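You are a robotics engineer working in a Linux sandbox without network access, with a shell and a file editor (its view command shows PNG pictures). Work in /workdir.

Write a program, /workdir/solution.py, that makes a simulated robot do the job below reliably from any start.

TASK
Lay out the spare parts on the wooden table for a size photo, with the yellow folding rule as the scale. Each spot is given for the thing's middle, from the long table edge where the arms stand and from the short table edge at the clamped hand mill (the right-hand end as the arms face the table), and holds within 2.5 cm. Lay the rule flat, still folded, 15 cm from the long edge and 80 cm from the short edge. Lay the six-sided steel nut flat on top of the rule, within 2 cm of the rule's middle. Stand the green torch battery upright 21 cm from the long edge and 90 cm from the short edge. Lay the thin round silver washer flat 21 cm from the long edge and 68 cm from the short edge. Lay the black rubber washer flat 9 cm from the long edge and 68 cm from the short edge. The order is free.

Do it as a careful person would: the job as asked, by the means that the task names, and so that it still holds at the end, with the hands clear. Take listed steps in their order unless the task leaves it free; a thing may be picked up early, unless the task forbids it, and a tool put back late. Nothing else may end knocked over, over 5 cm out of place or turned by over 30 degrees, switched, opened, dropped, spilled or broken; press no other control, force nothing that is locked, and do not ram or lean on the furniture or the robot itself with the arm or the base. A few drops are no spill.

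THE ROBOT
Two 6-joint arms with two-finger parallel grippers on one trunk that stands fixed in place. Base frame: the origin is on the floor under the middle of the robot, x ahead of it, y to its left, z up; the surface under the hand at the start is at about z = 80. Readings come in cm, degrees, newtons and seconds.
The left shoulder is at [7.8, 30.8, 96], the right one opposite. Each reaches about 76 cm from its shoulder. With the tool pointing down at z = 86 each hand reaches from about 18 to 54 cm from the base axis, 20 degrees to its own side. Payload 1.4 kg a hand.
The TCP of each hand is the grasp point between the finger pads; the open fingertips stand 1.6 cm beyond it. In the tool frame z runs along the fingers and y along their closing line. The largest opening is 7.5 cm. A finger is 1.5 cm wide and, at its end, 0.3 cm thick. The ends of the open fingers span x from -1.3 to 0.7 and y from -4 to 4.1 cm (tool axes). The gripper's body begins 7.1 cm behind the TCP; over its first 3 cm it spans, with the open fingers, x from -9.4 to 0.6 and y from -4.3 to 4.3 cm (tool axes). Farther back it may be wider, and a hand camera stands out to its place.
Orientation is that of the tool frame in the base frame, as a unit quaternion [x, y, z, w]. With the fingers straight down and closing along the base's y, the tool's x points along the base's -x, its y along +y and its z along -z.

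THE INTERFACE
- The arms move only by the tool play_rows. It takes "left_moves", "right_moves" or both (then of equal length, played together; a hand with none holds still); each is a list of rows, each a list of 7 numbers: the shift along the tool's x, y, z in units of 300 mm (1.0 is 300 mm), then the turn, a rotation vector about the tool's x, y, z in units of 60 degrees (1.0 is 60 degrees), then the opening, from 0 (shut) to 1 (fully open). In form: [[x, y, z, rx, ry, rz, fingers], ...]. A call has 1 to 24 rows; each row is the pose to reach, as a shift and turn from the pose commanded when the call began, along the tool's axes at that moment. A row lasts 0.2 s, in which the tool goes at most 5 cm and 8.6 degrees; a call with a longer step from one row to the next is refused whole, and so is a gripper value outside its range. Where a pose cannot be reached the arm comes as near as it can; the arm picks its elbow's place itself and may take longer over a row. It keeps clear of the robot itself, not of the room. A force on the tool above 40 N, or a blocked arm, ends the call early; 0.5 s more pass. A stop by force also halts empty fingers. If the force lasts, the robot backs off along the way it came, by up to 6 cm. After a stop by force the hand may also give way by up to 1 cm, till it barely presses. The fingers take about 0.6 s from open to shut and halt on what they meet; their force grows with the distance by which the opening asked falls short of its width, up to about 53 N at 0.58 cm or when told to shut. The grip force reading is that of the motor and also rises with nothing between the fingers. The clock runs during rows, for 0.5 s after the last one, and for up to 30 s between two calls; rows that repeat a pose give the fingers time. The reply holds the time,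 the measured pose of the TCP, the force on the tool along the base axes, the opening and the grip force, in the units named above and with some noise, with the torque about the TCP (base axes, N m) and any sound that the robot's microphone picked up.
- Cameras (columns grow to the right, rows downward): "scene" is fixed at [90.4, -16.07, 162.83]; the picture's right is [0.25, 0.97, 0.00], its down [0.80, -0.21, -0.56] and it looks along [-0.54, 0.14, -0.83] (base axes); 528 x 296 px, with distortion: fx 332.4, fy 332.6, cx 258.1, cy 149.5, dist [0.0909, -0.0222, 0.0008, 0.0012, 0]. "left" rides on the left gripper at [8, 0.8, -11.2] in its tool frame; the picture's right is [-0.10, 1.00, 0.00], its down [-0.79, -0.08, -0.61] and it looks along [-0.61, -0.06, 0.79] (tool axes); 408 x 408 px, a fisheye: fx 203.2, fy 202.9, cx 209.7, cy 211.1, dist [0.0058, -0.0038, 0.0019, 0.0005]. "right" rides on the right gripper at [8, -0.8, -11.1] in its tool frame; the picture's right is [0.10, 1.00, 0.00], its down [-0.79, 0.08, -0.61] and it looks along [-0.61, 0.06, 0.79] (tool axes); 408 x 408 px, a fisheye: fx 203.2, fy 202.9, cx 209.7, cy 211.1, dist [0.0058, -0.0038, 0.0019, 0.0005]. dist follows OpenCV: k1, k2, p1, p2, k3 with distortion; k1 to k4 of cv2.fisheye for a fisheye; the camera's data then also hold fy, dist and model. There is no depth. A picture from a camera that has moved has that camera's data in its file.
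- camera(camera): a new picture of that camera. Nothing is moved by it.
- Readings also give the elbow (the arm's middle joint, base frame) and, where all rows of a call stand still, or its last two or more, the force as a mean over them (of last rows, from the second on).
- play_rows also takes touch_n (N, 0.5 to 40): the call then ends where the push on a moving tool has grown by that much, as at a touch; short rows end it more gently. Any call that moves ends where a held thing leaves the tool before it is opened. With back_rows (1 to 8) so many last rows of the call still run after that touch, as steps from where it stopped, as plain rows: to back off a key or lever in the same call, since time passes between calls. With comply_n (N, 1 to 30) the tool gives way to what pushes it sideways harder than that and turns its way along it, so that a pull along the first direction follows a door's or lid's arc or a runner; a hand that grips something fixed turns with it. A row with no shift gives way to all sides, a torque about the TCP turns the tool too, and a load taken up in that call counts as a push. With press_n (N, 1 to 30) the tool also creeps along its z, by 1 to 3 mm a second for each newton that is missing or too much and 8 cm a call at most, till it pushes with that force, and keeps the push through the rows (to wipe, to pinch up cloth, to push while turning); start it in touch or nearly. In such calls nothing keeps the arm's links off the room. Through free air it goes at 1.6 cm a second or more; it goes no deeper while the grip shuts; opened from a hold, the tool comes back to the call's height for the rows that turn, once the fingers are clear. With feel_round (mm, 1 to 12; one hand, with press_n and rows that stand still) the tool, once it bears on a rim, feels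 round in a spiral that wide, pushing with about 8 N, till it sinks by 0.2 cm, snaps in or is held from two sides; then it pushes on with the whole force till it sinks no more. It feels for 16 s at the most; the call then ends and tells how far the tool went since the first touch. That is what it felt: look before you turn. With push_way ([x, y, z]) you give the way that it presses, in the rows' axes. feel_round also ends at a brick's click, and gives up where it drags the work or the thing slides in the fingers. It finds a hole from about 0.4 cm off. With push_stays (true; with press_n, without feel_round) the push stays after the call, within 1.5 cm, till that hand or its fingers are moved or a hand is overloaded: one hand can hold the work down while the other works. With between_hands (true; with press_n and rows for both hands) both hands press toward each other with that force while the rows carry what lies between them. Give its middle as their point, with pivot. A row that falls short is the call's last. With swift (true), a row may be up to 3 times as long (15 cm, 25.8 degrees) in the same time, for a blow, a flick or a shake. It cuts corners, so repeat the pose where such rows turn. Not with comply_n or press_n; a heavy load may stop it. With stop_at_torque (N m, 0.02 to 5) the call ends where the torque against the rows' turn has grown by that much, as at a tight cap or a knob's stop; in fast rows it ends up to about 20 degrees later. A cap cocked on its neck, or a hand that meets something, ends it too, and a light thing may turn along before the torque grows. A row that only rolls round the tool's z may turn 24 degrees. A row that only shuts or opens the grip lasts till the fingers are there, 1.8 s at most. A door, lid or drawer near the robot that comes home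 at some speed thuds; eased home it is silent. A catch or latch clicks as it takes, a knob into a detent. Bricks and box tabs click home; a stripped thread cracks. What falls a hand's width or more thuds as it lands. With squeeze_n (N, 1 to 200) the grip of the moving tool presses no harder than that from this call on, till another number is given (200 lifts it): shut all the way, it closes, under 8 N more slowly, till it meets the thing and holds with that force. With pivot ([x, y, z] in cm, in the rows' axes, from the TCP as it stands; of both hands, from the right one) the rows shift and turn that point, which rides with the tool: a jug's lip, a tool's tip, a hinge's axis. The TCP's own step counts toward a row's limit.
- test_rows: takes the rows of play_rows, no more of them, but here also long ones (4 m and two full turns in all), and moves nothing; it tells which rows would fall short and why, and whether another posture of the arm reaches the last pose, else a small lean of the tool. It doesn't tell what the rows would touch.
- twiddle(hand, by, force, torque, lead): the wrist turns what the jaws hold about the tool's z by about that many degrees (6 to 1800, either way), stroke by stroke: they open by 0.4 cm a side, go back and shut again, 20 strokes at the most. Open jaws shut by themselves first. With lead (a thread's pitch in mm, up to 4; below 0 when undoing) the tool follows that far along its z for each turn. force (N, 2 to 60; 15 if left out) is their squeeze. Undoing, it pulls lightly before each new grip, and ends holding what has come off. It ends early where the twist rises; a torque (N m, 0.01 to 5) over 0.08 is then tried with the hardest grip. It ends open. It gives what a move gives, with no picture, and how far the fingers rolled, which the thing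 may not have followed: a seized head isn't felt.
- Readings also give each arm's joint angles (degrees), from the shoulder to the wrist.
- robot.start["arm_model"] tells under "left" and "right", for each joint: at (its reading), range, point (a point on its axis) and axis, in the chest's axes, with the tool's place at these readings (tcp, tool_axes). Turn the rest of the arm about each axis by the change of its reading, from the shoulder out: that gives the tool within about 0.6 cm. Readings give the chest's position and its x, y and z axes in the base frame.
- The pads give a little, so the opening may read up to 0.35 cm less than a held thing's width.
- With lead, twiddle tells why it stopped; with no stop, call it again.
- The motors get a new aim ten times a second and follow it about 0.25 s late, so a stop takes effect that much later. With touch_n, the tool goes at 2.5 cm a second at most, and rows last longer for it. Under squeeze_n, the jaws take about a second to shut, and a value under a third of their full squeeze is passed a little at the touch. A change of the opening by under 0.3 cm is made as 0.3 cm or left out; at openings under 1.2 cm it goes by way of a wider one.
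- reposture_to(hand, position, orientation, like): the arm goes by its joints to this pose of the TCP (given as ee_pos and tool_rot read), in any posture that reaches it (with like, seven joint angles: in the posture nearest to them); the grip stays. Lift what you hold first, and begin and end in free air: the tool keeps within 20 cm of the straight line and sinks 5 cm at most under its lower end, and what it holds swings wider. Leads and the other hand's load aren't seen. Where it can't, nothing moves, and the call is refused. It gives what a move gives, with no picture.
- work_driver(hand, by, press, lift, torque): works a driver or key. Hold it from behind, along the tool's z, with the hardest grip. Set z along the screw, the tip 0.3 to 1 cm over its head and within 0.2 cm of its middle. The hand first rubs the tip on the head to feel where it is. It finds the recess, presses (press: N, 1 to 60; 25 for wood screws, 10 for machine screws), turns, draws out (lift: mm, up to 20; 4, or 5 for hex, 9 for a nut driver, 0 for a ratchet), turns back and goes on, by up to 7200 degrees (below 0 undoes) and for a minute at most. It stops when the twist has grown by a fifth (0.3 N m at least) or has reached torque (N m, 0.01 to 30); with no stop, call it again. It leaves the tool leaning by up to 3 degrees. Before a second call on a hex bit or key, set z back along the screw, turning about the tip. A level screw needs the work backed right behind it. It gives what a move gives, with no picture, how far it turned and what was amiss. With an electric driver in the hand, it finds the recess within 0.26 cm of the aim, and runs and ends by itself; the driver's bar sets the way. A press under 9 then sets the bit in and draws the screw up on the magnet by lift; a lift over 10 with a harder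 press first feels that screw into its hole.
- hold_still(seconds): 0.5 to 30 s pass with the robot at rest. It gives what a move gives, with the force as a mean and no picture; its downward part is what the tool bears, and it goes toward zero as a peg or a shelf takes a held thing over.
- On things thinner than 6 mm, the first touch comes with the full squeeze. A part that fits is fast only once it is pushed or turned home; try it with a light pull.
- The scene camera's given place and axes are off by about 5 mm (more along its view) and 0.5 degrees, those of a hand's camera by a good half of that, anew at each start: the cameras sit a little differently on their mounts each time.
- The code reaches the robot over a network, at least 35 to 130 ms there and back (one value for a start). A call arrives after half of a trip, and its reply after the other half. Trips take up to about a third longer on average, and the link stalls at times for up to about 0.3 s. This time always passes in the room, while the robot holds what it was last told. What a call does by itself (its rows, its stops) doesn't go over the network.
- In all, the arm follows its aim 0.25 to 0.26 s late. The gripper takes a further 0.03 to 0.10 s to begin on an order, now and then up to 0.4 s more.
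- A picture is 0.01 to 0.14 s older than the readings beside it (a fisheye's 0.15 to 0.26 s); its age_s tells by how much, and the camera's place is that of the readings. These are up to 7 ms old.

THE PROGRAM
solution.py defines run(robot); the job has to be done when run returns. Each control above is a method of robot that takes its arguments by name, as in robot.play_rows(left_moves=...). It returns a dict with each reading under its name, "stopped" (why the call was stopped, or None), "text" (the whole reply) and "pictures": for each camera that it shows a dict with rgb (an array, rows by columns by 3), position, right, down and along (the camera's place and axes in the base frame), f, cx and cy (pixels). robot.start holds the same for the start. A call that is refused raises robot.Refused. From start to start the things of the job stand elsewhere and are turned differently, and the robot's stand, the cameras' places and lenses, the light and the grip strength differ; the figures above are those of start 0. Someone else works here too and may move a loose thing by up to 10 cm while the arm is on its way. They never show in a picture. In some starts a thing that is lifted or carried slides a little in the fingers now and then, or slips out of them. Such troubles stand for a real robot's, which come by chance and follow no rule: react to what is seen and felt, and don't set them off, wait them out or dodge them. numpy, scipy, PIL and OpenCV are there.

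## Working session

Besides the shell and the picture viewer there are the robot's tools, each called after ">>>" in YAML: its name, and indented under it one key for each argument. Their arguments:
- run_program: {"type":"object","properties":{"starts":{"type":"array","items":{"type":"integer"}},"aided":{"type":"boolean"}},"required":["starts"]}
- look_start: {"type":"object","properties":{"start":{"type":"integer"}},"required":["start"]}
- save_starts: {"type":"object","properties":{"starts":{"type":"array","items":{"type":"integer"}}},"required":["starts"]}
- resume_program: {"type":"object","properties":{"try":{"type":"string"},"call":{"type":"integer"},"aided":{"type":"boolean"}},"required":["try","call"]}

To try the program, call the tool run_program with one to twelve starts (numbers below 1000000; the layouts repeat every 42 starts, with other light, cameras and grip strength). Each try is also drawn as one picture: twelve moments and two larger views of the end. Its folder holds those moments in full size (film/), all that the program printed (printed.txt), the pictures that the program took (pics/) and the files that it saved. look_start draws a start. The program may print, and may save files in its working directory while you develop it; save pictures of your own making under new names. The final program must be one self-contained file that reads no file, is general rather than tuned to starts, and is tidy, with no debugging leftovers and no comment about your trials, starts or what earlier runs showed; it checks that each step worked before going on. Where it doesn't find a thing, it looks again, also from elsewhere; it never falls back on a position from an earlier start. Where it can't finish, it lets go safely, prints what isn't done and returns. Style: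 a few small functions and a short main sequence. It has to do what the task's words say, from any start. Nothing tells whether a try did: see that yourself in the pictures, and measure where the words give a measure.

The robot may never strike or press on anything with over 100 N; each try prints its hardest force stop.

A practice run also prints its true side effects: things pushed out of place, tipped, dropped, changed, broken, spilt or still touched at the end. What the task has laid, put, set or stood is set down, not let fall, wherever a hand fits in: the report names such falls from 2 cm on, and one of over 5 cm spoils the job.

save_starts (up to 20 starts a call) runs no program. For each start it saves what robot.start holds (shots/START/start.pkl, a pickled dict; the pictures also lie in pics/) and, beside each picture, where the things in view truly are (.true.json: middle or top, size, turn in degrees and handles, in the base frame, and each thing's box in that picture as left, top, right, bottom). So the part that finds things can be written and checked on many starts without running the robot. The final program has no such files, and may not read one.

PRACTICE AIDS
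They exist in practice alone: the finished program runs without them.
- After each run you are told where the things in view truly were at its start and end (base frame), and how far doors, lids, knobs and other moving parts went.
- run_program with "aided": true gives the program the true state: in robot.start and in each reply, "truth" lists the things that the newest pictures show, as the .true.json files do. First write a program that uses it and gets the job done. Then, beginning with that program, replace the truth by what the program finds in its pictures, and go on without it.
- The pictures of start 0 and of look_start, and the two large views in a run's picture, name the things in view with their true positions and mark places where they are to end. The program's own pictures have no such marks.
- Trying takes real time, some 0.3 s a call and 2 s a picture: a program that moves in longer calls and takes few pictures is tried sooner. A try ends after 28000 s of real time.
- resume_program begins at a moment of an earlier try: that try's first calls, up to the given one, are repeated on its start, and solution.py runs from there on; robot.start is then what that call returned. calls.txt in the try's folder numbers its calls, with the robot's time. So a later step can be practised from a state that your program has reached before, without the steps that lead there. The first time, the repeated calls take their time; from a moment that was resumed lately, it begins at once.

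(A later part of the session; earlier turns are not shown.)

```bash
cd /workdir && ls && ls runs | tail -30 && wc -l src/*.py dev/*.py
```

```text
dev
pics
runs
shots
solution.py
src
start0
v
003_start0
004_start0
004_start4
004_start8
005_start8
006_start0
007_start0
008_start12
008_start16
008_start2
008_start22
008_start26
008_start31
009_start1
009_start11
009_start16
009_start22
009_start3
009_start5
009_start7
009_start9
   102 src/10_geom.py
   197 src/20_calib.py
   139 src/30_arm.py
   258 src/40_see.py
   147 src/50_table.py
   166 src/60_plan.py
   115 src/70_act.py
     8 dev/calls.py
    35 dev/cam.py
    26 dev/exp1.py
    16 dev/exp2.py
    17 dev/exp3.py
    45 dev/exp4.py
    33 dev/exp_base.py
    23 dev/fit2.py
    29 dev/fit_model.py
   133 dev/gt.py
    19 dev/hooks.py
    26 dev/kin.py
    51 dev/lib.py
    27 dev/ortho.py
    18 dev/report.py
    12 dev/sheet.py
     6 dev/show.py
     7 dev/show_gt.py
    14 dev/t_cal.py
    27 dev/t_col.py
    12 dev/t_corner.py
    15 dev/t_crop.py
    16 dev/t_false.py
     9 dev/t_nut.py
    22 dev/t_over.py
    13 dev/t_plan.py
    10 dev/t_reach.py
    27 dev/t_rings.py
    34 dev/t_see.py
    25 dev/t_size.py
    41 dev/tips.py
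  1920 total
```

```bash
cd /workdir && cat src/10_geom.py src/20_calib.py src/30_arm.py
```

```text
"""Lays out a rule, a nut, a battery and two washers on the table for a size photo.

The hand cameras do all the seeing. A survey of the table first calibrates both arms (from
the table's edge, the wood grain and the fingertips) and measures the two edges. Each thing
is then looked at closely, pinched, carried low, set down and checked. Units: cm, degrees.
"""
from dataclasses import dataclass, replace
from itertools import combinations

import cv2
import numpy as np
from scipy import ndimage
from scipy.optimize import least_squares
from scipy.spatial.transform import Rotation

TOP = 80.0                              # height of the table top
UP = np.array([0.0, 0.0, 1.0])
JOINTS = [0, 1, 3, 4, 5, 6]             # the six real joints among the seven readings
TIP_CORNER = np.array([0.62, 0.2, 1.6])  # a finger's near corner: tool x, y past the pad, z


# ---------------------------------------------------------------- geometry

def rot(vector):
    """Rotation matrix of a rotation vector in degrees."""
    return cv2.Rodrigues(np.radians(np.asarray(vector, float)))[0]


def rot_vector(matrix):
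    return Rotation.from_matrix(matrix).as_rotvec(degrees=True)


def tool_axes(yaw, lean):
    """Fingers down, turned by yaw, their tips leaning outward by lean."""
    return rot([0, 0, yaw]) @ rot([0, -lean, 0]) @ np.diag([-1.0, 1.0, -1.0])


def heading(yaw):
    return np.array([np.cos(np.radians(yaw)), np.sin(np.radians(yaw))])


def wrap(angle, period):
    return (angle + period / 2) % period - period / 2


def chain(axes, points, angles):
    """Rigid motions (R, t) of the links when the joints turn by these angles."""
    R, t, links = np.eye(3), np.zeros(3), []
    for axis, point, angle in zip(axes, points, angles):
        Q = rot(axis * angle)
        R, t = R @ Q, t + R @ (point - Q @ point)
        links.append((R, t))
    return links


class View:
    """A hand camera's picture. R and c are its best known pose, R0 and c0 the pose as read."""

    def __init__(self, picture, arm):
        self.rgb, self.side, self.opening = picture["rgb"], arm.side, arm.opening
        self.focal = np.array([picture["f"], picture["fy"]])
        self.middle = np.array([picture["cx"], picture["cy"]])
        self.dist = np.r_[np.asarray(picture["dist"])[::-1], 1.0]
        axes = np.array([picture["right"], picture["down"], picture["along"]]).T
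        self.R0, self.c0 = Rotation.from_matrix(axes).as_matrix(), np.array(picture["position"])
        self.R, self.c = self.R0, self.c0
        self.tcp0, self.tool0 = arm.read_pos, arm.read_rot
        self.joints = arm.kinematics(arm.angles)[2:]

    def pixels(self, local):
        """Pixels of points in the camera's own axes."""
        r = np.hypot(local[..., 0], local[..., 1]) + 1e-9
        angle = np.arctan2(r, local[..., 2])
        scale = angle * np.polyval(self.dist, angle ** 2) / r
        return local[..., :2] * scale[..., None] * self.focal + self.middle

    def rays(self, pixels):
        """Unit rays, in the camera's own axes, through pixels."""
        xy = (pixels - self.middle) / self.focal
        r = np.linalg.norm(xy, axis=-1, keepdims=True) + 1e-9
        angle = r
        for _ in range(4):
            angle = r / np.polyval(self.dist, angle ** 2)
        return np.concatenate([xy * np.sin(angle) / r, np.cos(angle)], -1)

    def local(self, points):
        return (np.asarray(points, float) - self.c) @ self.R

    def project(self, points):
        return self.pixels(self.local(points))

    def plan(self, image, xs, ys, z=TOP):
        """The image as seen from straight above: rows along x, columns along y."""
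        x, y = np.meshgrid(xs, ys, indexing="ij")
        uv = self.project(np.dstack([x, y, np.full_like(x, z)])).astype(np.float32)
        return cv2.remap(image, uv[..., 0], uv[..., 1], cv2.INTER_LINEAR)


def on_table(rays, origins, z=TOP):
    """Where rays (base axes) meet a level plane, as x and y."""
    return (origins + rays * ((z - origins[..., 2]) / rays[..., 2])[..., None])[..., :2]


# ---------------------------------------------------------------- calibration

# An arm's error: six joint offsets, a shift, and the camera's turn and shift on its mount.
ERROR_SPREAD = np.array([1.5, .5, .5, 4, 3, 3, 3, 3, 3, .4, .4, .4, .3, .3, .3])
VIEW_SPREAD = np.array([.2, .2, .2, .07, .07, .07])     # what that leaves in a single picture
GRAIN_CELL = 0.2


def arm_motion(error, joints):
    """Rigid motion from the hand as read to the hand as it truly is."""
    R, t = chain(*joints, error[:6])[-1]
    return R, t + error[6:9]


def camera_pose(view, error, extra=np.zeros(6)):
    R, t = arm_motion(error, view.joints)
    return (rot(extra[:3]) @ R @ view.R0 @ rot(error[9:12]),
            R @ (view.c0 + view.tool0 @ error[12:15]) + t + extra[3:])


def wood_mask(rgb):
    r, g, b = np.moveaxis(cv2.GaussianBlur(rgb, (0, 0), 0.8).astype(np.float32) + 4, 2, 0)
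    red, yellow = np.log(r / g), np.log(g / b)
    return (red > .12) & (red < .6) & (yellow > .08) & (yellow < 1.9 * red) & (r > 70)


def fingertip_rays(view):
    """(ray, place in the tool frame) of each fingertip that stands out against the table."""
    found, zoom, half = [], 4, 16
    for sign in (-1, 1):
        corner = (TIP_CORNER + [0, view.opening / 2, 0]) * [1, sign, 1]
        u, v = view.pixels((view.tcp0 + view.tool0 @ corner - view.c0) @ view.R0)
        crop = np.array([[1 / zoom, 0, u - half], [0, 1 / zoom, v - half]])
        red = cv2.warpAffine(view.rgb[..., 0], crop, (2 * half * zoom,) * 2,
                             flags=cv2.INTER_CUBIC | cv2.WARP_INVERSE_MAP).astype(float)
        dark, bright = np.percentile(red, [2, 50])
        labels = ndimage.label(red < (dark + bright) / 2)[0]
        stems = labels[-1][labels[-1] > 0]
        if bright > dark + 60 and len(stems):
            cells = np.argwhere(labels == np.bincount(stems).argmax())
            row, col = cells[cells[:, 0] <= cells[0, 0] + 1].mean(0)
            if row > zoom:
                found.append((view.rays(crop @ [col, row, 1]), corner))
    return found


def edge_points(view, axis, across, along):
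    """Points where the table top begins, on scan lines that run along +x (axis 0) or +y (1)."""
    # The long edge shows as a dark band; beyond the short one there is only paler floor.
    contrast = view.rgb @ ([1.0, 0, 0] if axis == 0 else [1.5, 0, -1.5])
    image = np.dstack([contrast, wood_mask(view.rgb), view.rgb.max(2) > 12])
    grids = (across, along) if axis == 0 else (along, across)
    lines = np.moveaxis(view.plan(image.astype(np.float32), *grids), axis, 1)
    step, points = across[1] - across[0], []
    near = int(0.7 / step)
    for line, place in zip(lines, along):
        slope = ndimage.gaussian_filter1d(line[:, 0], 0.15 / step, order=1)
        wood = np.roll(ndimage.uniform_filter1d(line[:, 1], near), -near)
        seen = ndimage.minimum_filter1d(line[:, 2], 2 * near)
        score = (slope * (wood > .8) * (seen > .9))[near:-2 * near]
        i = near + score.argmax()
        if score.max() > 25 * step and slope[i] >= max(slope[i - 1], slope[i + 1]):
            a, b, c = slope[i - 1:i + 2]
            at = across[i] + step * (a - c) / (2 * (a - 2 * b + c) - 1e-9)
            points.append([at, place, TOP] if axis == 0 else [place, at, TOP])
    return np.array(points).reshape(-1, 3)


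def straight(points, axis, band=0.6):
    """The largest share of the points that lie on one line, nearly square to the axis."""
    best = np.zeros(len(points), bool)
    for a, b in combinations(points, 2):
        slope = (b - a)[axis] / (b - a)[1 - axis]
        near = abs((points - a)[:, axis] - slope * (points - a)[:, 1 - axis]) < band / 2
        if abs(slope) < 0.2 and near.sum() > best.sum():
            best = near
    return points[best]


def grain(view, xs, ys):
    """The wood's fine pattern seen from above, and where it is seen sharply enough."""
    wood = cv2.erode(wood_mask(view.rgb).astype(np.float32), np.ones((9, 9)))
    shade = view.plan(np.log(view.rgb.astype(np.float32).mean(2) + 10), xs, ys)
    height = view.c[2] - TOP
    far = (xs[:, None] - view.c[0]) ** 2 + (ys - view.c[1]) ** 2 + height ** 2
    good = np.float32((view.plan(wood, xs, ys) > .99) & (far < 0.4 * height * view.focal[0]))
    fine, coarse = (cv2.GaussianBlur(shade * good, (0, 0), s)
                    / (cv2.GaussianBlur(good, (0, 0), s) + 1e-4) for s in (0.8, 3))
    return np.clip(fine - coarse, -.03, .03) * good, good


def match_grain(first, second, reach):
    """(cell in the first, cell in the second, weight matrix) of the patches that agree."""
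    (a, good_a), (b, good_b), r, h, w = first, second, int(reach / GRAIN_CELL), 12, 20
    for i in range(h + r, a.shape[0] - h - r, 18):
        for j in range(w + r, a.shape[1] - w - r, 30):
            patch = np.s_[i - h:i + h, j - w:j + w]
            if min(good_a[patch].mean(), good_b[patch].mean()) < .85:
                continue
            fit = cv2.matchTemplate(b[i - h - r:i + h + r, j - w - r:j + w + r], a[patch],
                                    cv2.TM_CCOEFF_NORMED)
            u, v = np.unravel_index(fit.argmax(), fit.shape)
            if fit[u, v] < .5 or min(u, v) == 0 or max(u, v) == 2 * r:
                continue
            k = fit[u - 1:u + 2, v - 1:v + 2]
            twist = (k[0, 2] + k[2, 0] - k[0, 0] - k[2, 2]) / 4
            bend = np.array([[2 * k[1, 1] - k[0, 1] - k[2, 1], twist],
                             [twist, 2 * k[1, 1] - k[1, 0] - k[1, 2]]])
            if np.linalg.eigvalsh(bend)[0] > 1e-3:
                rest = np.linalg.solve(bend, [k[2, 1] - k[0, 1], k[1, 2] - k[1, 0]]) / 2
                yield ((i, j), rest + [i + u - r, j + v - r],
                       np.linalg.cholesky(bend / (1.02 - k[1, 1])).T * 5 / GRAIN_CELL)


class Calibration:
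    """Both arms' errors and the table's long edge, fitted to a set of pictures."""

    def __init__(self):
        self.error = {"left": np.zeros(15), "right": np.zeros(15)}
        self.edge_x, self.views, self.matched = None, [], {}

    def correct(self, view):
        view.R, view.c = camera_pose(view, self.error[view.side])
        return view

    def fit(self, views):
        self.views = [self.correct(view) for view in views]
        self.solve(self.edge_rays(4.5), [])
        for reach in (1.6, 0.8, 0.6):
            self.solve(self.edge_rays(reach + 1.2), self.grain_rays(reach))

    def edge_rays(self, reach):
        found = []
        for i, view in enumerate(self.views):
            points = edge_points(view, 0, self.edge_x + np.arange(-reach, reach + .7, .05),
                                 view.c[1] + np.arange(-30, 31, 3.0))
            points = straight(points, 0)
            if len(points) >= 6:
                found += [(i, ray / np.linalg.norm(ray)) for ray in view.local(points)]
        return found

    def grain_rays(self, reach):
        xs = self.edge_x + np.arange(1.0, 33, GRAIN_CELL)
        ys = np.arange(-65.0, 60, GRAIN_CELL)
        grains, found = [grain(view, xs, ys) for view in self.views], []
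        for i, j in combinations(range(len(self.views)), 2):
            for *cells, weight in match_grain(grains[i], grains[j], reach):
                a, b = (np.r_[np.multiply(cell, GRAIN_CELL) + [xs[0], ys[0]], TOP] for cell in cells)
                found.append((i, j, self.views[i].local(a), self.views[j].local(b), weight))
        self.matched = {side: sum(self.views[m[0]].side == self.views[m[1]].side == side
                                  for m in found) for side in self.error}
        return found

    def solve(self, edges, matches):
        views = self.views
        tips = [(view, ray, corner) for view in views for ray, corner in fingertip_rays(view)]
        edges, matches = ([np.array(column) for column in zip(*rows)] for rows in (edges, matches))

        def unpack(x):
            error = {"left": x[:15], "right": x[15:30]}
            poses = [camera_pose(view, error[view.side], extra)
                     for view, extra in zip(views, x[31:].reshape(-1, 6))]
            return error, np.array([p[0] for p in poses]), np.array([p[1] for p in poses])

        def residuals(x):
            error, R, c = unpack(x)
            seen = [np.zeros(0)]
            if edges:
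                i, ray = edges
                normal = np.cross([0, 1, 0], [x[30], 0, TOP] - c[i])
                seen.append(np.einsum("nij,nj,ni->n", R[i], ray, normal)
                            / np.linalg.norm(normal, axis=1) / 0.003)
            if matches:
                i, j, ray_i, ray_j, weight = matches
                gap = (on_table(np.einsum("nij,nj->ni", R[i], ray_i), c[i])
                       - on_table(np.einsum("nij,nj->ni", R[j], ray_j), c[j]))
                seen.append(np.einsum("nij,nj->ni", weight, gap).ravel())
            turns = {side: rot(e[9:12]) for side, e in error.items()}
            for view, ray, corner in tips:
                tip = view.tcp0 - view.c0 + view.tool0 @ (corner - error[view.side][12:15])
                tip = tip @ view.R0 @ turns[view.side]
                seen.append((tip / np.linalg.norm(tip) - ray) / 0.003)
            seen = np.concatenate(seen)
            moved = [place - view.c0 + (turn @ view.R0.T - np.eye(3)) @ (view.tcp0 - view.c0)
                     for view, turn, place in zip(views, R, c)]
            return np.r_[np.sign(seen) * 2 * np.sqrt(np.log1p((seen / 2) ** 2)),
                         x[:30] / np.tile(ERROR_SPREAD, 2), np.ravel(moved) / 2,
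                         (x[31:].reshape(-1, 6) / VIEW_SPREAD).ravel()]

        start = np.r_[self.error["left"], self.error["right"], self.edge_x, np.zeros(6 * len(views))]
        x = least_squares(residuals, start, max_nfev=25, ftol=1e-3).x
        self.error, R, c = unpack(x)
        self.edge_x = x[30]
        for view, turn, place in zip(views, R, c):
            view.R, view.c = turn, place


# ---------------------------------------------------------------- arms

TRAVEL_Z = TOP + 11     # the tool's height at which an empty hand clears all the things


class Arm:
    """One arm. Poses given and returned are true poses, as far as the calibration knows."""

    def __init__(self, robot, side, calibration):
        self.robot, self.side, self.calibration = robot, side, calibration
        model = robot.start["arm_model"][side]
        chest, axes = np.array(robot.start["chest position"]), np.array(robot.start["chest axes"])
        self.rest, self.limits = np.array(model["at"])[JOINTS], np.array(model["range"])[JOINTS]
        self.points = np.array(model["point"])[JOINTS] @ axes + chest
        self.axes = np.array(model["axis"])[JOINTS] @ axes
        self.axes /= np.linalg.norm(self.axes, axis=1, keepdims=True)
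        self.rest_pos = np.array(model["tcp"]) @ axes + chest
        self.rest_rot = Rotation.from_matrix((np.array(model["tool_axes"]) @ axes).T).as_matrix()
        self.base = self.points[0, :2]
        self.read(robot.start)
        self.aim_pos, self.aim_rot = self.read_pos, self.read_rot
        self.fingers, self.lag = 1.0, np.zeros(3)

    def read(self, reply):
        self.read_pos = np.array(reply[f"{self.side}_ee_pos"])
        self.read_rot = Rotation.from_quat(reply[f"{self.side}_tool_rot"]).as_matrix()
        self.angles = np.array(reply[f"{self.side}_joint angles"])[JOINTS]
        self.opening = reply[f"{self.side}_opening"]

    def kinematics(self, angles):
        """Tool position and axes, and the joints' axes and points, at these joint angles."""
        links = chain(self.axes, self.points, angles - self.rest)
        R, t = links[-1]
        return (R @ self.rest_pos + t, R @ self.rest_rot,
                np.array([R @ a for (R, _), a in zip(links, self.axes)]),
                np.array([R @ p + t for (R, t), p in zip(links, self.points)]))

    def solve(self, pos, axes):
        """Joint readings at which the tool truly has this pose, or None if there are none."""
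        error = self.calibration.error[self.side]
        angles = np.array([0.0, 35, 70, 60, 90, 0])
        for _ in range(40):
            at, turn, joint_axes, points = self.kinematics(angles + error[:6])
            miss = np.r_[pos - error[6:9] - at, 20 * np.radians(rot_vector(axes @ turn.T))]
            if np.linalg.norm(miss) < 0.01:
                return angles
            jacobian = np.r_[np.cross(joint_axes, at - points).T, 20 * joint_axes.T]
            step = np.degrees(np.linalg.solve(jacobian.T @ jacobian + np.eye(6), jacobian.T @ miss))
            angles = np.clip(angles + step * min(1, 25 / abs(step).max()), *self.limits.T)
        return None

    def reaches(self, pos, axes):
        """True if the pose is reached with the elbow bent and room left in every joint."""
        angles = self.solve(np.asarray(pos, float), axes)
        return (angles is not None and angles[2] > 36
                and (angles > self.limits[:, 0] + 2).all() and (angles < self.limits[:, 1] - 2).all())

    def pose(self):
        R, t = arm_motion(self.calibration.error[self.side], self.kinematics(self.angles)[2:])
        return R @ self.read_pos + t, R @ self.read_rot

    def play(self, rows, opening, **options):
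        if opening is not None:
            self.fingers = float(np.clip(opening / 7.5, 0, 1))
        rows = [[*map(float, row), self.fingers] for row in rows]
        reply = self.robot.play_rows(**{f"{self.side}_moves": rows}, **options)
        self.read(reply)
        if reply["stopped"]:
            self.aim_pos, self.aim_rot = self.read_pos, self.read_rot
        return reply["stopped"]

    def grip(self, opening, **options):
        self.play(np.zeros((2, 6)), opening, **options)

    def move(self, pos, axes, opening=None, speed=15.0, settle=0):
        """Aims at a pose along a straight line; returns why it was stopped, or None."""
        angles = self.solve(np.asarray(pos, float), axes)
        if angles is None:
            raise Trouble(f"the {self.side} hand can't reach {np.round(pos, 1)}")
        goal_pos, goal_rot = self.kinematics(angles)[:2]
        shift = self.aim_rot.T @ (goal_pos - self.aim_pos)
        turn = rot_vector(self.aim_rot.T @ goal_rot)
        count = np.ceil(max(np.linalg.norm(shift) / (0.2 * speed), np.linalg.norm(turn) / 7, 1))
        count = min(int(count), 24 - settle)
        shares = np.minimum(np.arange(1, count + settle + 1) / count, 1)
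        self.aim_pos, self.aim_rot, self.lag = goal_pos, goal_rot, .4 * UP
        return self.play(np.outer(shares, np.r_[shift / 30, turn / 60]), opening)

    def sink(self, pos, axes, speed, opening=None):
        """Comes down to a pose, making up for the lag that the step before it showed."""
        aim = pos - self.lag
        stopped = self.move(aim, axes, opening, speed)
        self.lag = np.clip(self.pose()[0] - aim, [-.8, -.8, .3], [.8, .8, .9])
        return stopped

    def rise(self, axes, height):
        """Goes straight up. The lag turns round, so the aim lies a little high and outward."""
        pos = self.pose()[0]
        aim = pos + .4 * np.r_[heading(self.bearing(pos)), 0] + (height + .4) * UP
        return self.move(self.within_reach(aim, axes), axes, speed=6)

    def within_reach(self, pos, axes):
        """The position, drawn toward the middle of the arm's range as far as need be."""
        middle = np.r_[self.base + 30 * heading(self.bearing(pos)), min(pos[2], TRAVEL_Z)]
        for nearer in np.linspace(pos, middle, 25):
            if self.reaches(nearer, axes):
                return nearer
        return np.array(pos, float)

    def travel(self, pos, axes, opening=None):
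        """Goes to a pose with an empty hand: up, across above the things, and down."""
        here, turned = self.pose()
        pos = self.within_reach(pos, axes)
        if np.linalg.norm((pos - here)[:2]) > 3 or np.linalg.norm(rot_vector(axes @ turned.T)) > 20:
            if here[2] < TRAVEL_Z - 1.5:
                self.move(self.within_reach(np.r_[here[:2], TRAVEL_Z], turned), turned)
            if pos[2] < TRAVEL_Z - 1.5:
                self.move(self.within_reach(np.r_[pos[:2], TRAVEL_Z], axes), axes, opening, 22)
        if self.move(pos, axes, opening, 22 if pos[2] > TRAVEL_Z - 1.5 else 10, settle=1):
            raise Trouble(f"the {self.side} hand was stopped on its way")

    def park(self):
        side = 1 if self.side == "left" else -1
        pos = np.array([self.base[0] + 22, self.base[1] + 4 * side, TOP + 20])
        if np.linalg.norm(self.pose()[0] - pos) > 4:
            self.travel(pos, tool_axes(0, 0))

    def look(self):
        picture = self.robot.camera(camera=self.side)["pictures"][self.side]
        return self.calibration.correct(View(picture, self))

    def bearing(self, xy):
        return np.degrees(np.arctan2(*(np.asarray(xy)[:2] - self.base)[::-1]))


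class Trouble(Exception):
    """A step that didn't work out."""
```

```bash
cd /workdir && cat src/40_see.py
```

```text
# ---------------------------------------------------------------- seeing the things

@dataclass(frozen=True)
class Kind:
    """What a thing looks like, how it is handled and where it goes."""
    name: str
    colour: str             # the key of its mask in Sight.masks
    width: float            # across the fingers
    height: float
    spot: tuple             # from the long edge, from the short edge
    tips: float = 0.0       # height of the fingertips while they hold it
    squeeze: float = 20.0
    play: float = 1.5       # how much wider than it the fingers open
    length: float = 0.0     # of the straight part, if it is long
    hole: float = 0.0
    period: float = 0.0     # the turn from one even grip to the next; 0 if it is round


RULE = Kind("folding rule", "yellow", 1.6, 1.65, (15, 80), 0.1, 40, length=22.1, period=180)
NUT = Kind("steel nut", "grey", 1.75, 0.8, (15, 80), 0.15, 30, hole=0.7, period=30)
BATTERY = Kind("battery", "green", 3.2, 6.1, (21, 90), 2.2, 40, play=2.2)
STEEL = Kind("silver washer", "grey", 2.4, 0.25, (21, 68), 0.0, 25, hole=0.95)
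RUBBER = Kind("rubber washer", "grey", 1.8, 0.4, (9, 68), 0.0, 12, hole=0.7)
KINDS = (RUBBER, STEEL, RULE, BATTERY, NUT)
RINGS = (RUBBER, STEEL, NUT)
GREEN_BAND = (0.45, 3.6)                # where the battery is green
WOOD = np.array([200.0, 145.0, 100.0])  # pictures are balanced so that the table has this colour
FINGER = np.array([[.7, 0, 1.7], [.7, .4, 1.7], [-.9, 0, 1.7], [.7, 1.3, -3], [.7, 3, -7],
                   [.7, 0, -7], [-8, 0, -7], [-8, 3, -7]])


@dataclass
class Place:
    """Where a thing was seen: the middle of its underside, its turn, and how well it fitted."""
    xy: np.ndarray
    yaw: float = 0.0
    z: float = TOP
    score: float = 0.0


def off_axis(kind, place, points):
    """Level distance of points from a thing's middle, or from its middle line if it is long."""
    offset, along = np.asarray(points)[..., :2] - place.xy, heading(place.yaw)
    half = max(kind.length / 2 - .4, 0)
    return np.linalg.norm(offset - np.clip(offset @ along, -half, half)[..., None] * along, axis=-1)


def polygon(corners, count):
    """Points along the sides of a polygon, short of its corners, and their outward normals."""
    share = np.linspace(.15, .85, count)[:, None]
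    sides = [(a, b - a) for a, b in zip(corners, np.roll(corners, -1, 0))]
    return (np.concatenate([a + share * d for a, d in sides]),
            np.concatenate([[np.array([d[1], -d[0]]) / np.hypot(*d)] * count for _, d in sides]))


def footprint(kind, width):
    """A thing's outline from above at yaw 0, where two of the nut's flats face along y."""
    if kind.length:
        return polygon(np.array([[1, -1], [1, 1], [-1, 1], [-1, -1]]) * [kind.length, width] / 2, 9)
    if kind.period:
        return polygon(heading(np.arange(0, 360, 60)).T * width / np.sqrt(3), 4)
    normals = heading(np.arange(0, 360, 15)).T
    return normals * width / 2, normals


def edges_of(kind, place, eye):
    """Points on the thing's edges that show from the eye, and the edges' directions there."""
    turn, middle = rot([0, 0, place.yaw]), np.r_[place.xy, place.z]

    def rim(width, z):
        points, normals = (np.c_[a, np.zeros(len(a))] @ turn.T for a in footprint(kind, width))
        points = points + middle + z * UP
        facing = np.sum(normals * (eye - points), 1) / np.linalg.norm(eye - points, axis=1)
        return points, np.cross(UP, normals), facing

    if kind is BATTERY:
        rims = [(p[f > .1], d[f > .1]) for p, d, f in (rim(kind.width, z) for z in GREEN_BAND)]
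        aside = np.cross(UP, eye - middle)
        aside *= kind.width / 2 / np.linalg.norm(aside)
        heights = np.linspace(*GREEN_BAND, 9)[1:-1, None] * UP
        rims += [(middle + heights + s * aside, [UP] * len(heights)) for s in (-1, 1)]
    else:
        (top, along, facing), (foot, _, _) = rim(kind.width, kind.height), rim(kind.width, 0)
        if kind is RULE:
            rims = [(np.where(facing[:, None] > 0, foot, top), along)]
        else:
            rims = [(top, along), (foot[facing > .1][::2], along[facing > .1][::2]),
                    tuple(a[::2] for a in rim(kind.hole, kind.height)[:2])]
    return tuple(np.concatenate(part) for part in zip(*rims))


class Sight:
    """Finds the things in one picture."""

    def __init__(self, view):
        self.view, self.clear, self.ring_fits = view, self.clear_part(view), None
        rgb = cv2.GaussianBlur(view.rgb.astype(np.float32), (0, 0), 0.6)
        wood = wood_mask(view.rgb) & self.clear
        gain = WOOD / np.median(rgb[wood], 0) if wood.sum() > 500 else np.ones(3)
        logs = np.log(rgb * gain + 12).astype(np.float32)
        r, g, b = np.moveaxis(logs, 2, 0)
        self.shade, self.warmth, self.lime = g - np.log(WOOD[1] + 12), r - b, 2 * g - r - b
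        self.masks = {"yellow": (self.lime > .2) & (abs(r - g - .15) < .17) & (self.shade > -.8),
                      "green": (self.lime > .22) & (r - g < .1) & (g - b < .62) & (self.shade < -.5)}
        self.features = {"yellow": self.lime[..., None] / .55, "green": self.lime[..., None] / .4,
                         "grey": np.dstack([self.shade / .8, self.warmth / .4]).astype(np.float32)}

    @staticmethod
    def clear_part(view):
        """The part of the picture that is inside the lens's circle and not hidden by the hand."""
        def seen(points):
            local = (view.tcp0 + np.asarray(points) @ view.tool0.T - view.c0) @ view.R0
            return view.pixels(local).round().astype(np.int32)

        mask = np.zeros(view.rgb.shape[:2], np.uint8)
        cv2.circle(mask, tuple(view.middle.round().astype(int).tolist()), 228, 1, -1)
        mask[275:] = 0
        for sign in (-1, 1):
            hull = cv2.convexHull(seen((FINGER + [0, view.opening / 2, 0]) * [1, sign, 1]))
            cv2.fillConvexPoly(mask, hull, 0)
        return cv2.erode(mask, np.ones((7, 7)), borderValue=0) > 0

    def sample(self, image, uv):
        flat = uv.reshape(-1, uv.shape[-2], 2).astype(np.float32)
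        values = cv2.remap(image.astype(np.float32, copy=False), flat, None, cv2.INTER_LINEAR)
        return values.reshape(*uv.shape[:-1], -1)

    def shows(self, points):
        return self.sample(self.clear, self.view.project(np.atleast_2d(points)))[..., 0] > .5

    def scores(self, kind, place, shifts):
        """How well the thing's edges fit the picture at each of these shifts of a place."""
        points, along = edges_of(kind, place, self.view.c)
        tangent = self.view.project(points + .01 * along) - self.view.project(points)
        normal = tangent[:, ::-1] * [1, -1] / np.linalg.norm(tangent, axis=1, keepdims=True)
        uv = self.view.project(points + np.c_[shifts, np.zeros(len(shifts))][:, None])
        feature = self.features[kind.colour]
        step = self.sample(feature, uv + 1.3 * normal) - self.sample(feature, uv - 1.3 * normal)
        clear = self.sample(self.clear, uv)[..., 0]
        strength = np.sqrt(np.linalg.norm(step, axis=-1) + .05) - np.sqrt(.05)
        return (strength * clear).sum(1) / np.maximum(clear.sum(1), .6 * len(points))

    def fit(self, kind, guess, reach=0.8):
        """The best-fitting place near a guess."""
        best = Place(np.array(guess.xy, float), guess.yaw, guess.z, -1.0)
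        turns = {RULE: np.arange(-4, 4.1, 1), NUT: np.arange(-30, 30, 10)}.get(kind, [0])
        for step, count, scale in ((.1, int(reach / .1), 1), (.03, 4, .25)):
            ticks = np.arange(-count, count + 1) * step
            shifts = np.dstack(np.meshgrid(ticks, ticks)).reshape(-1, 2)
            around = best
            for turn in turns:
                trial = Place(around.xy, around.yaw + turn * scale, guess.z)
                scores = self.scores(kind, trial, shifts)
                if scores.max() > best.score:
                    best = Place(trial.xy + shifts[scores.argmax()], trial.yaw, guess.z, scores.max())
        return best

    def blobs(self, colour, z):
        """For each patch of this colour, its pixels cast onto the level z (x, y)."""
        labels = ndimage.label(self.masks[colour] & self.clear)[0]
        for number, box in enumerate(ndimage.find_objects(labels), 1):
            cells = np.argwhere(labels[box] == number) + [box[0].start, box[1].start]
            rays = self.view.rays(cells[:, ::-1].astype(float)) @ self.view.R.T
            if 12 <= len(cells) < 9000 and rays[:, 2].max() < -.3:
                yield on_table(rays, self.view.c, z)

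    def around(self, image, place, radius, height):
        """The image's values on a level circle about a place, where the picture shows it."""
        circle = place.xy + radius * heading(np.arange(0, 360, 15)).T
        points = np.c_[circle, np.full(len(circle), place.z + height)]
        return self.sample(image, self.view.project(points))[self.shows(points)]

    def spots(self, zone):
        """Middles of the small colourless spots that differ from the wood or rule round them."""
        cell, (x, y, z) = .15, self.view.c - TOP * UP
        xs, ys = (np.arange(v - 2.2 * z, v + 2.2 * z, cell) for v in (x, y))
        plan = self.view.plan(np.dstack([self.features["grey"], self.clear]), xs, ys, TOP + .5)
        face, fine = (cv2.GaussianBlur(plan, (0, 0), size / cell) for size in (.45, .2))
        steps = (1.9 / cell * heading(np.arange(0, 360, 45)).T).round().astype(int)
        beside = np.array([np.roll(fine, step, (0, 1)) for step in steps])
        hidden = 9 * (beside[..., 2] < .5)
        odd = np.sort(np.linalg.norm((beside - face)[..., :2], axis=-1) + hidden, 0)[1]
        odd *= (face[..., 1] < 1.3) & (face[..., 2] > .8) & (np.sort(beside[..., 1] + hidden, 0)[1] > .6)
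        peaks = np.argwhere((odd > .4) & (odd == ndimage.maximum_filter(odd, int(2 / cell))))
        return [xy for xy in np.c_[xs[peaks[:, 0]], ys[peaks[:, 1]]] if zone(xy)]

    def ring_at(self, xy, z=TOP, known=False):
        """Fits the three rings near a point. A score over 0 says that it looks like that kind."""
        fits = {kind: self.fit(kind, Place(xy, 0, z), .7) for kind in RINGS}
        larger = (fits[STEEL].score - max(fits[RUBBER].score, fits[NUT].score)) / .08
        kind = STEEL if larger > 0 else max((RUBBER, NUT), key=lambda k: fits[k].score)
        best = fits[kind]
        hole, face, beside = (
            self.around(self.features["grey"], best, radius, kind.height * share) for radius, share
            in ((.1, 1), ((kind.width + kind.hole) / 4, 1), (kind.width / 2 + .7, .5)))
        if min(len(hole), len(face), len(beside)) < 12:
            return None
        shade, warmth = tone = np.median(face, 0)
        terms = [(best.score - .5) / .15, (1.5 - warmth) / .4,
                 (np.linalg.norm(hole.mean(0) - tone) - .05) / .4,
                 (np.percentile(np.linalg.norm(beside - tone, axis=1), 20) - .6) / .3,
                 (np.percentile(beside[:, 1], 10) - .65) / .3]
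        ring = min(terms) + .6 * known
        metal = max((shade + .45) / .25, (fits[NUT].score - fits[RUBBER].score + .035) / .06)
        self.debug = (*terms, larger, (shade + .45) / .25, (fits[NUT].score - fits[RUBBER].score + .035) / .06)
        likely = {STEEL: larger, RUBBER: min(-larger, -metal + known), NUT: min(-larger, metal + known)}
        return {k: Place(fits[k].xy, fits[k].yaw, z, np.clip(min(ring, likely[k]), -2, 2)) for k in RINGS}

    def rings(self, zone, rule):
        """The fits of ring_at for each spot, whether on the table or on the rule."""
        if self.ring_fits is None:
            self.ring_fits = []
            for xy in self.spots(zone):
                high = on_table(np.r_[xy, TOP + .5] - self.view.c, self.view.c, TOP + RULE.height + .7)
                on_rule = rule is not None and self.off_rule(high, rule) < .9
                self.ring_fits.append(self.ring_at(high, TOP + RULE.height) if on_rule else self.ring_at(xy))
        return [fits for fits in self.ring_fits if fits]

    def off_rule(self, xy, rule):
        """A point's distance from the rule's middle line, as this picture shows the rule."""
        if off_axis(RULE, rule, xy) < 3:
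            fit = self.fit(RULE, rule, 1.2)
            rule = fit if fit.score > .3 else rule
        return off_axis(RULE, rule, xy)

    def rules(self, zone):
        for points in self.blobs("yellow", TOP + 1):
            middle = points.mean(0)
            axes = np.linalg.eigh(np.cov(points.T))[1]
            (left, back), (right, front) = np.percentile((points - middle) @ axes, [.5, 99.5], 0)
            if zone(middle) and right - left < 5.5 and 6.5 < front - back < RULE.length + 4:
                yaw = np.degrees(np.arctan2(axes[1, 1], axes[0, 1]))
                ends = (back + RULE.length / 2, front - RULE.length / 2)
                fits = [self.fit(RULE, Place(middle + axes[:, 1] * end, yaw), 1.2) for end in ends]
                yield max(fits, key=lambda place: place.score)

    def batteries(self, zone):
        for points in self.blobs("green", TOP + np.mean(GREEN_BAND)):
            middle = points.mean(0)
            away = (middle - self.view.c[:2]) / np.linalg.norm(middle - self.view.c[:2])
            if zone(middle) and 1 < np.linalg.norm(points - middle, axis=1).max() < 6:
                yield self.fit(BATTERY, Place(middle + 1.2 * away), 1.2)

    def candidates(self, kind, zone, rule=None):
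        """Places in the zone at which this kind may be; a score over 0 says that it looks so."""
        def near(xy):
            return zone(xy) and self.sharpness(xy) > .012

        if kind in RINGS:
            return [fits[kind] for fits in self.rings(near, rule)]
        found, least = (self.rules(near), .35) if kind is RULE else (self.batteries(near), .25)
        return [Place(p.xy, p.yaw, p.z, (p.score - least) / .15) for p in found]

    def sharpness(self, xy):
        """Radians of view per centimetre of table, in the worse direction."""
        height = self.view.c[2] - TOP
        return height / (np.sum((xy - self.view.c[:2]) ** 2) + height ** 2)
```

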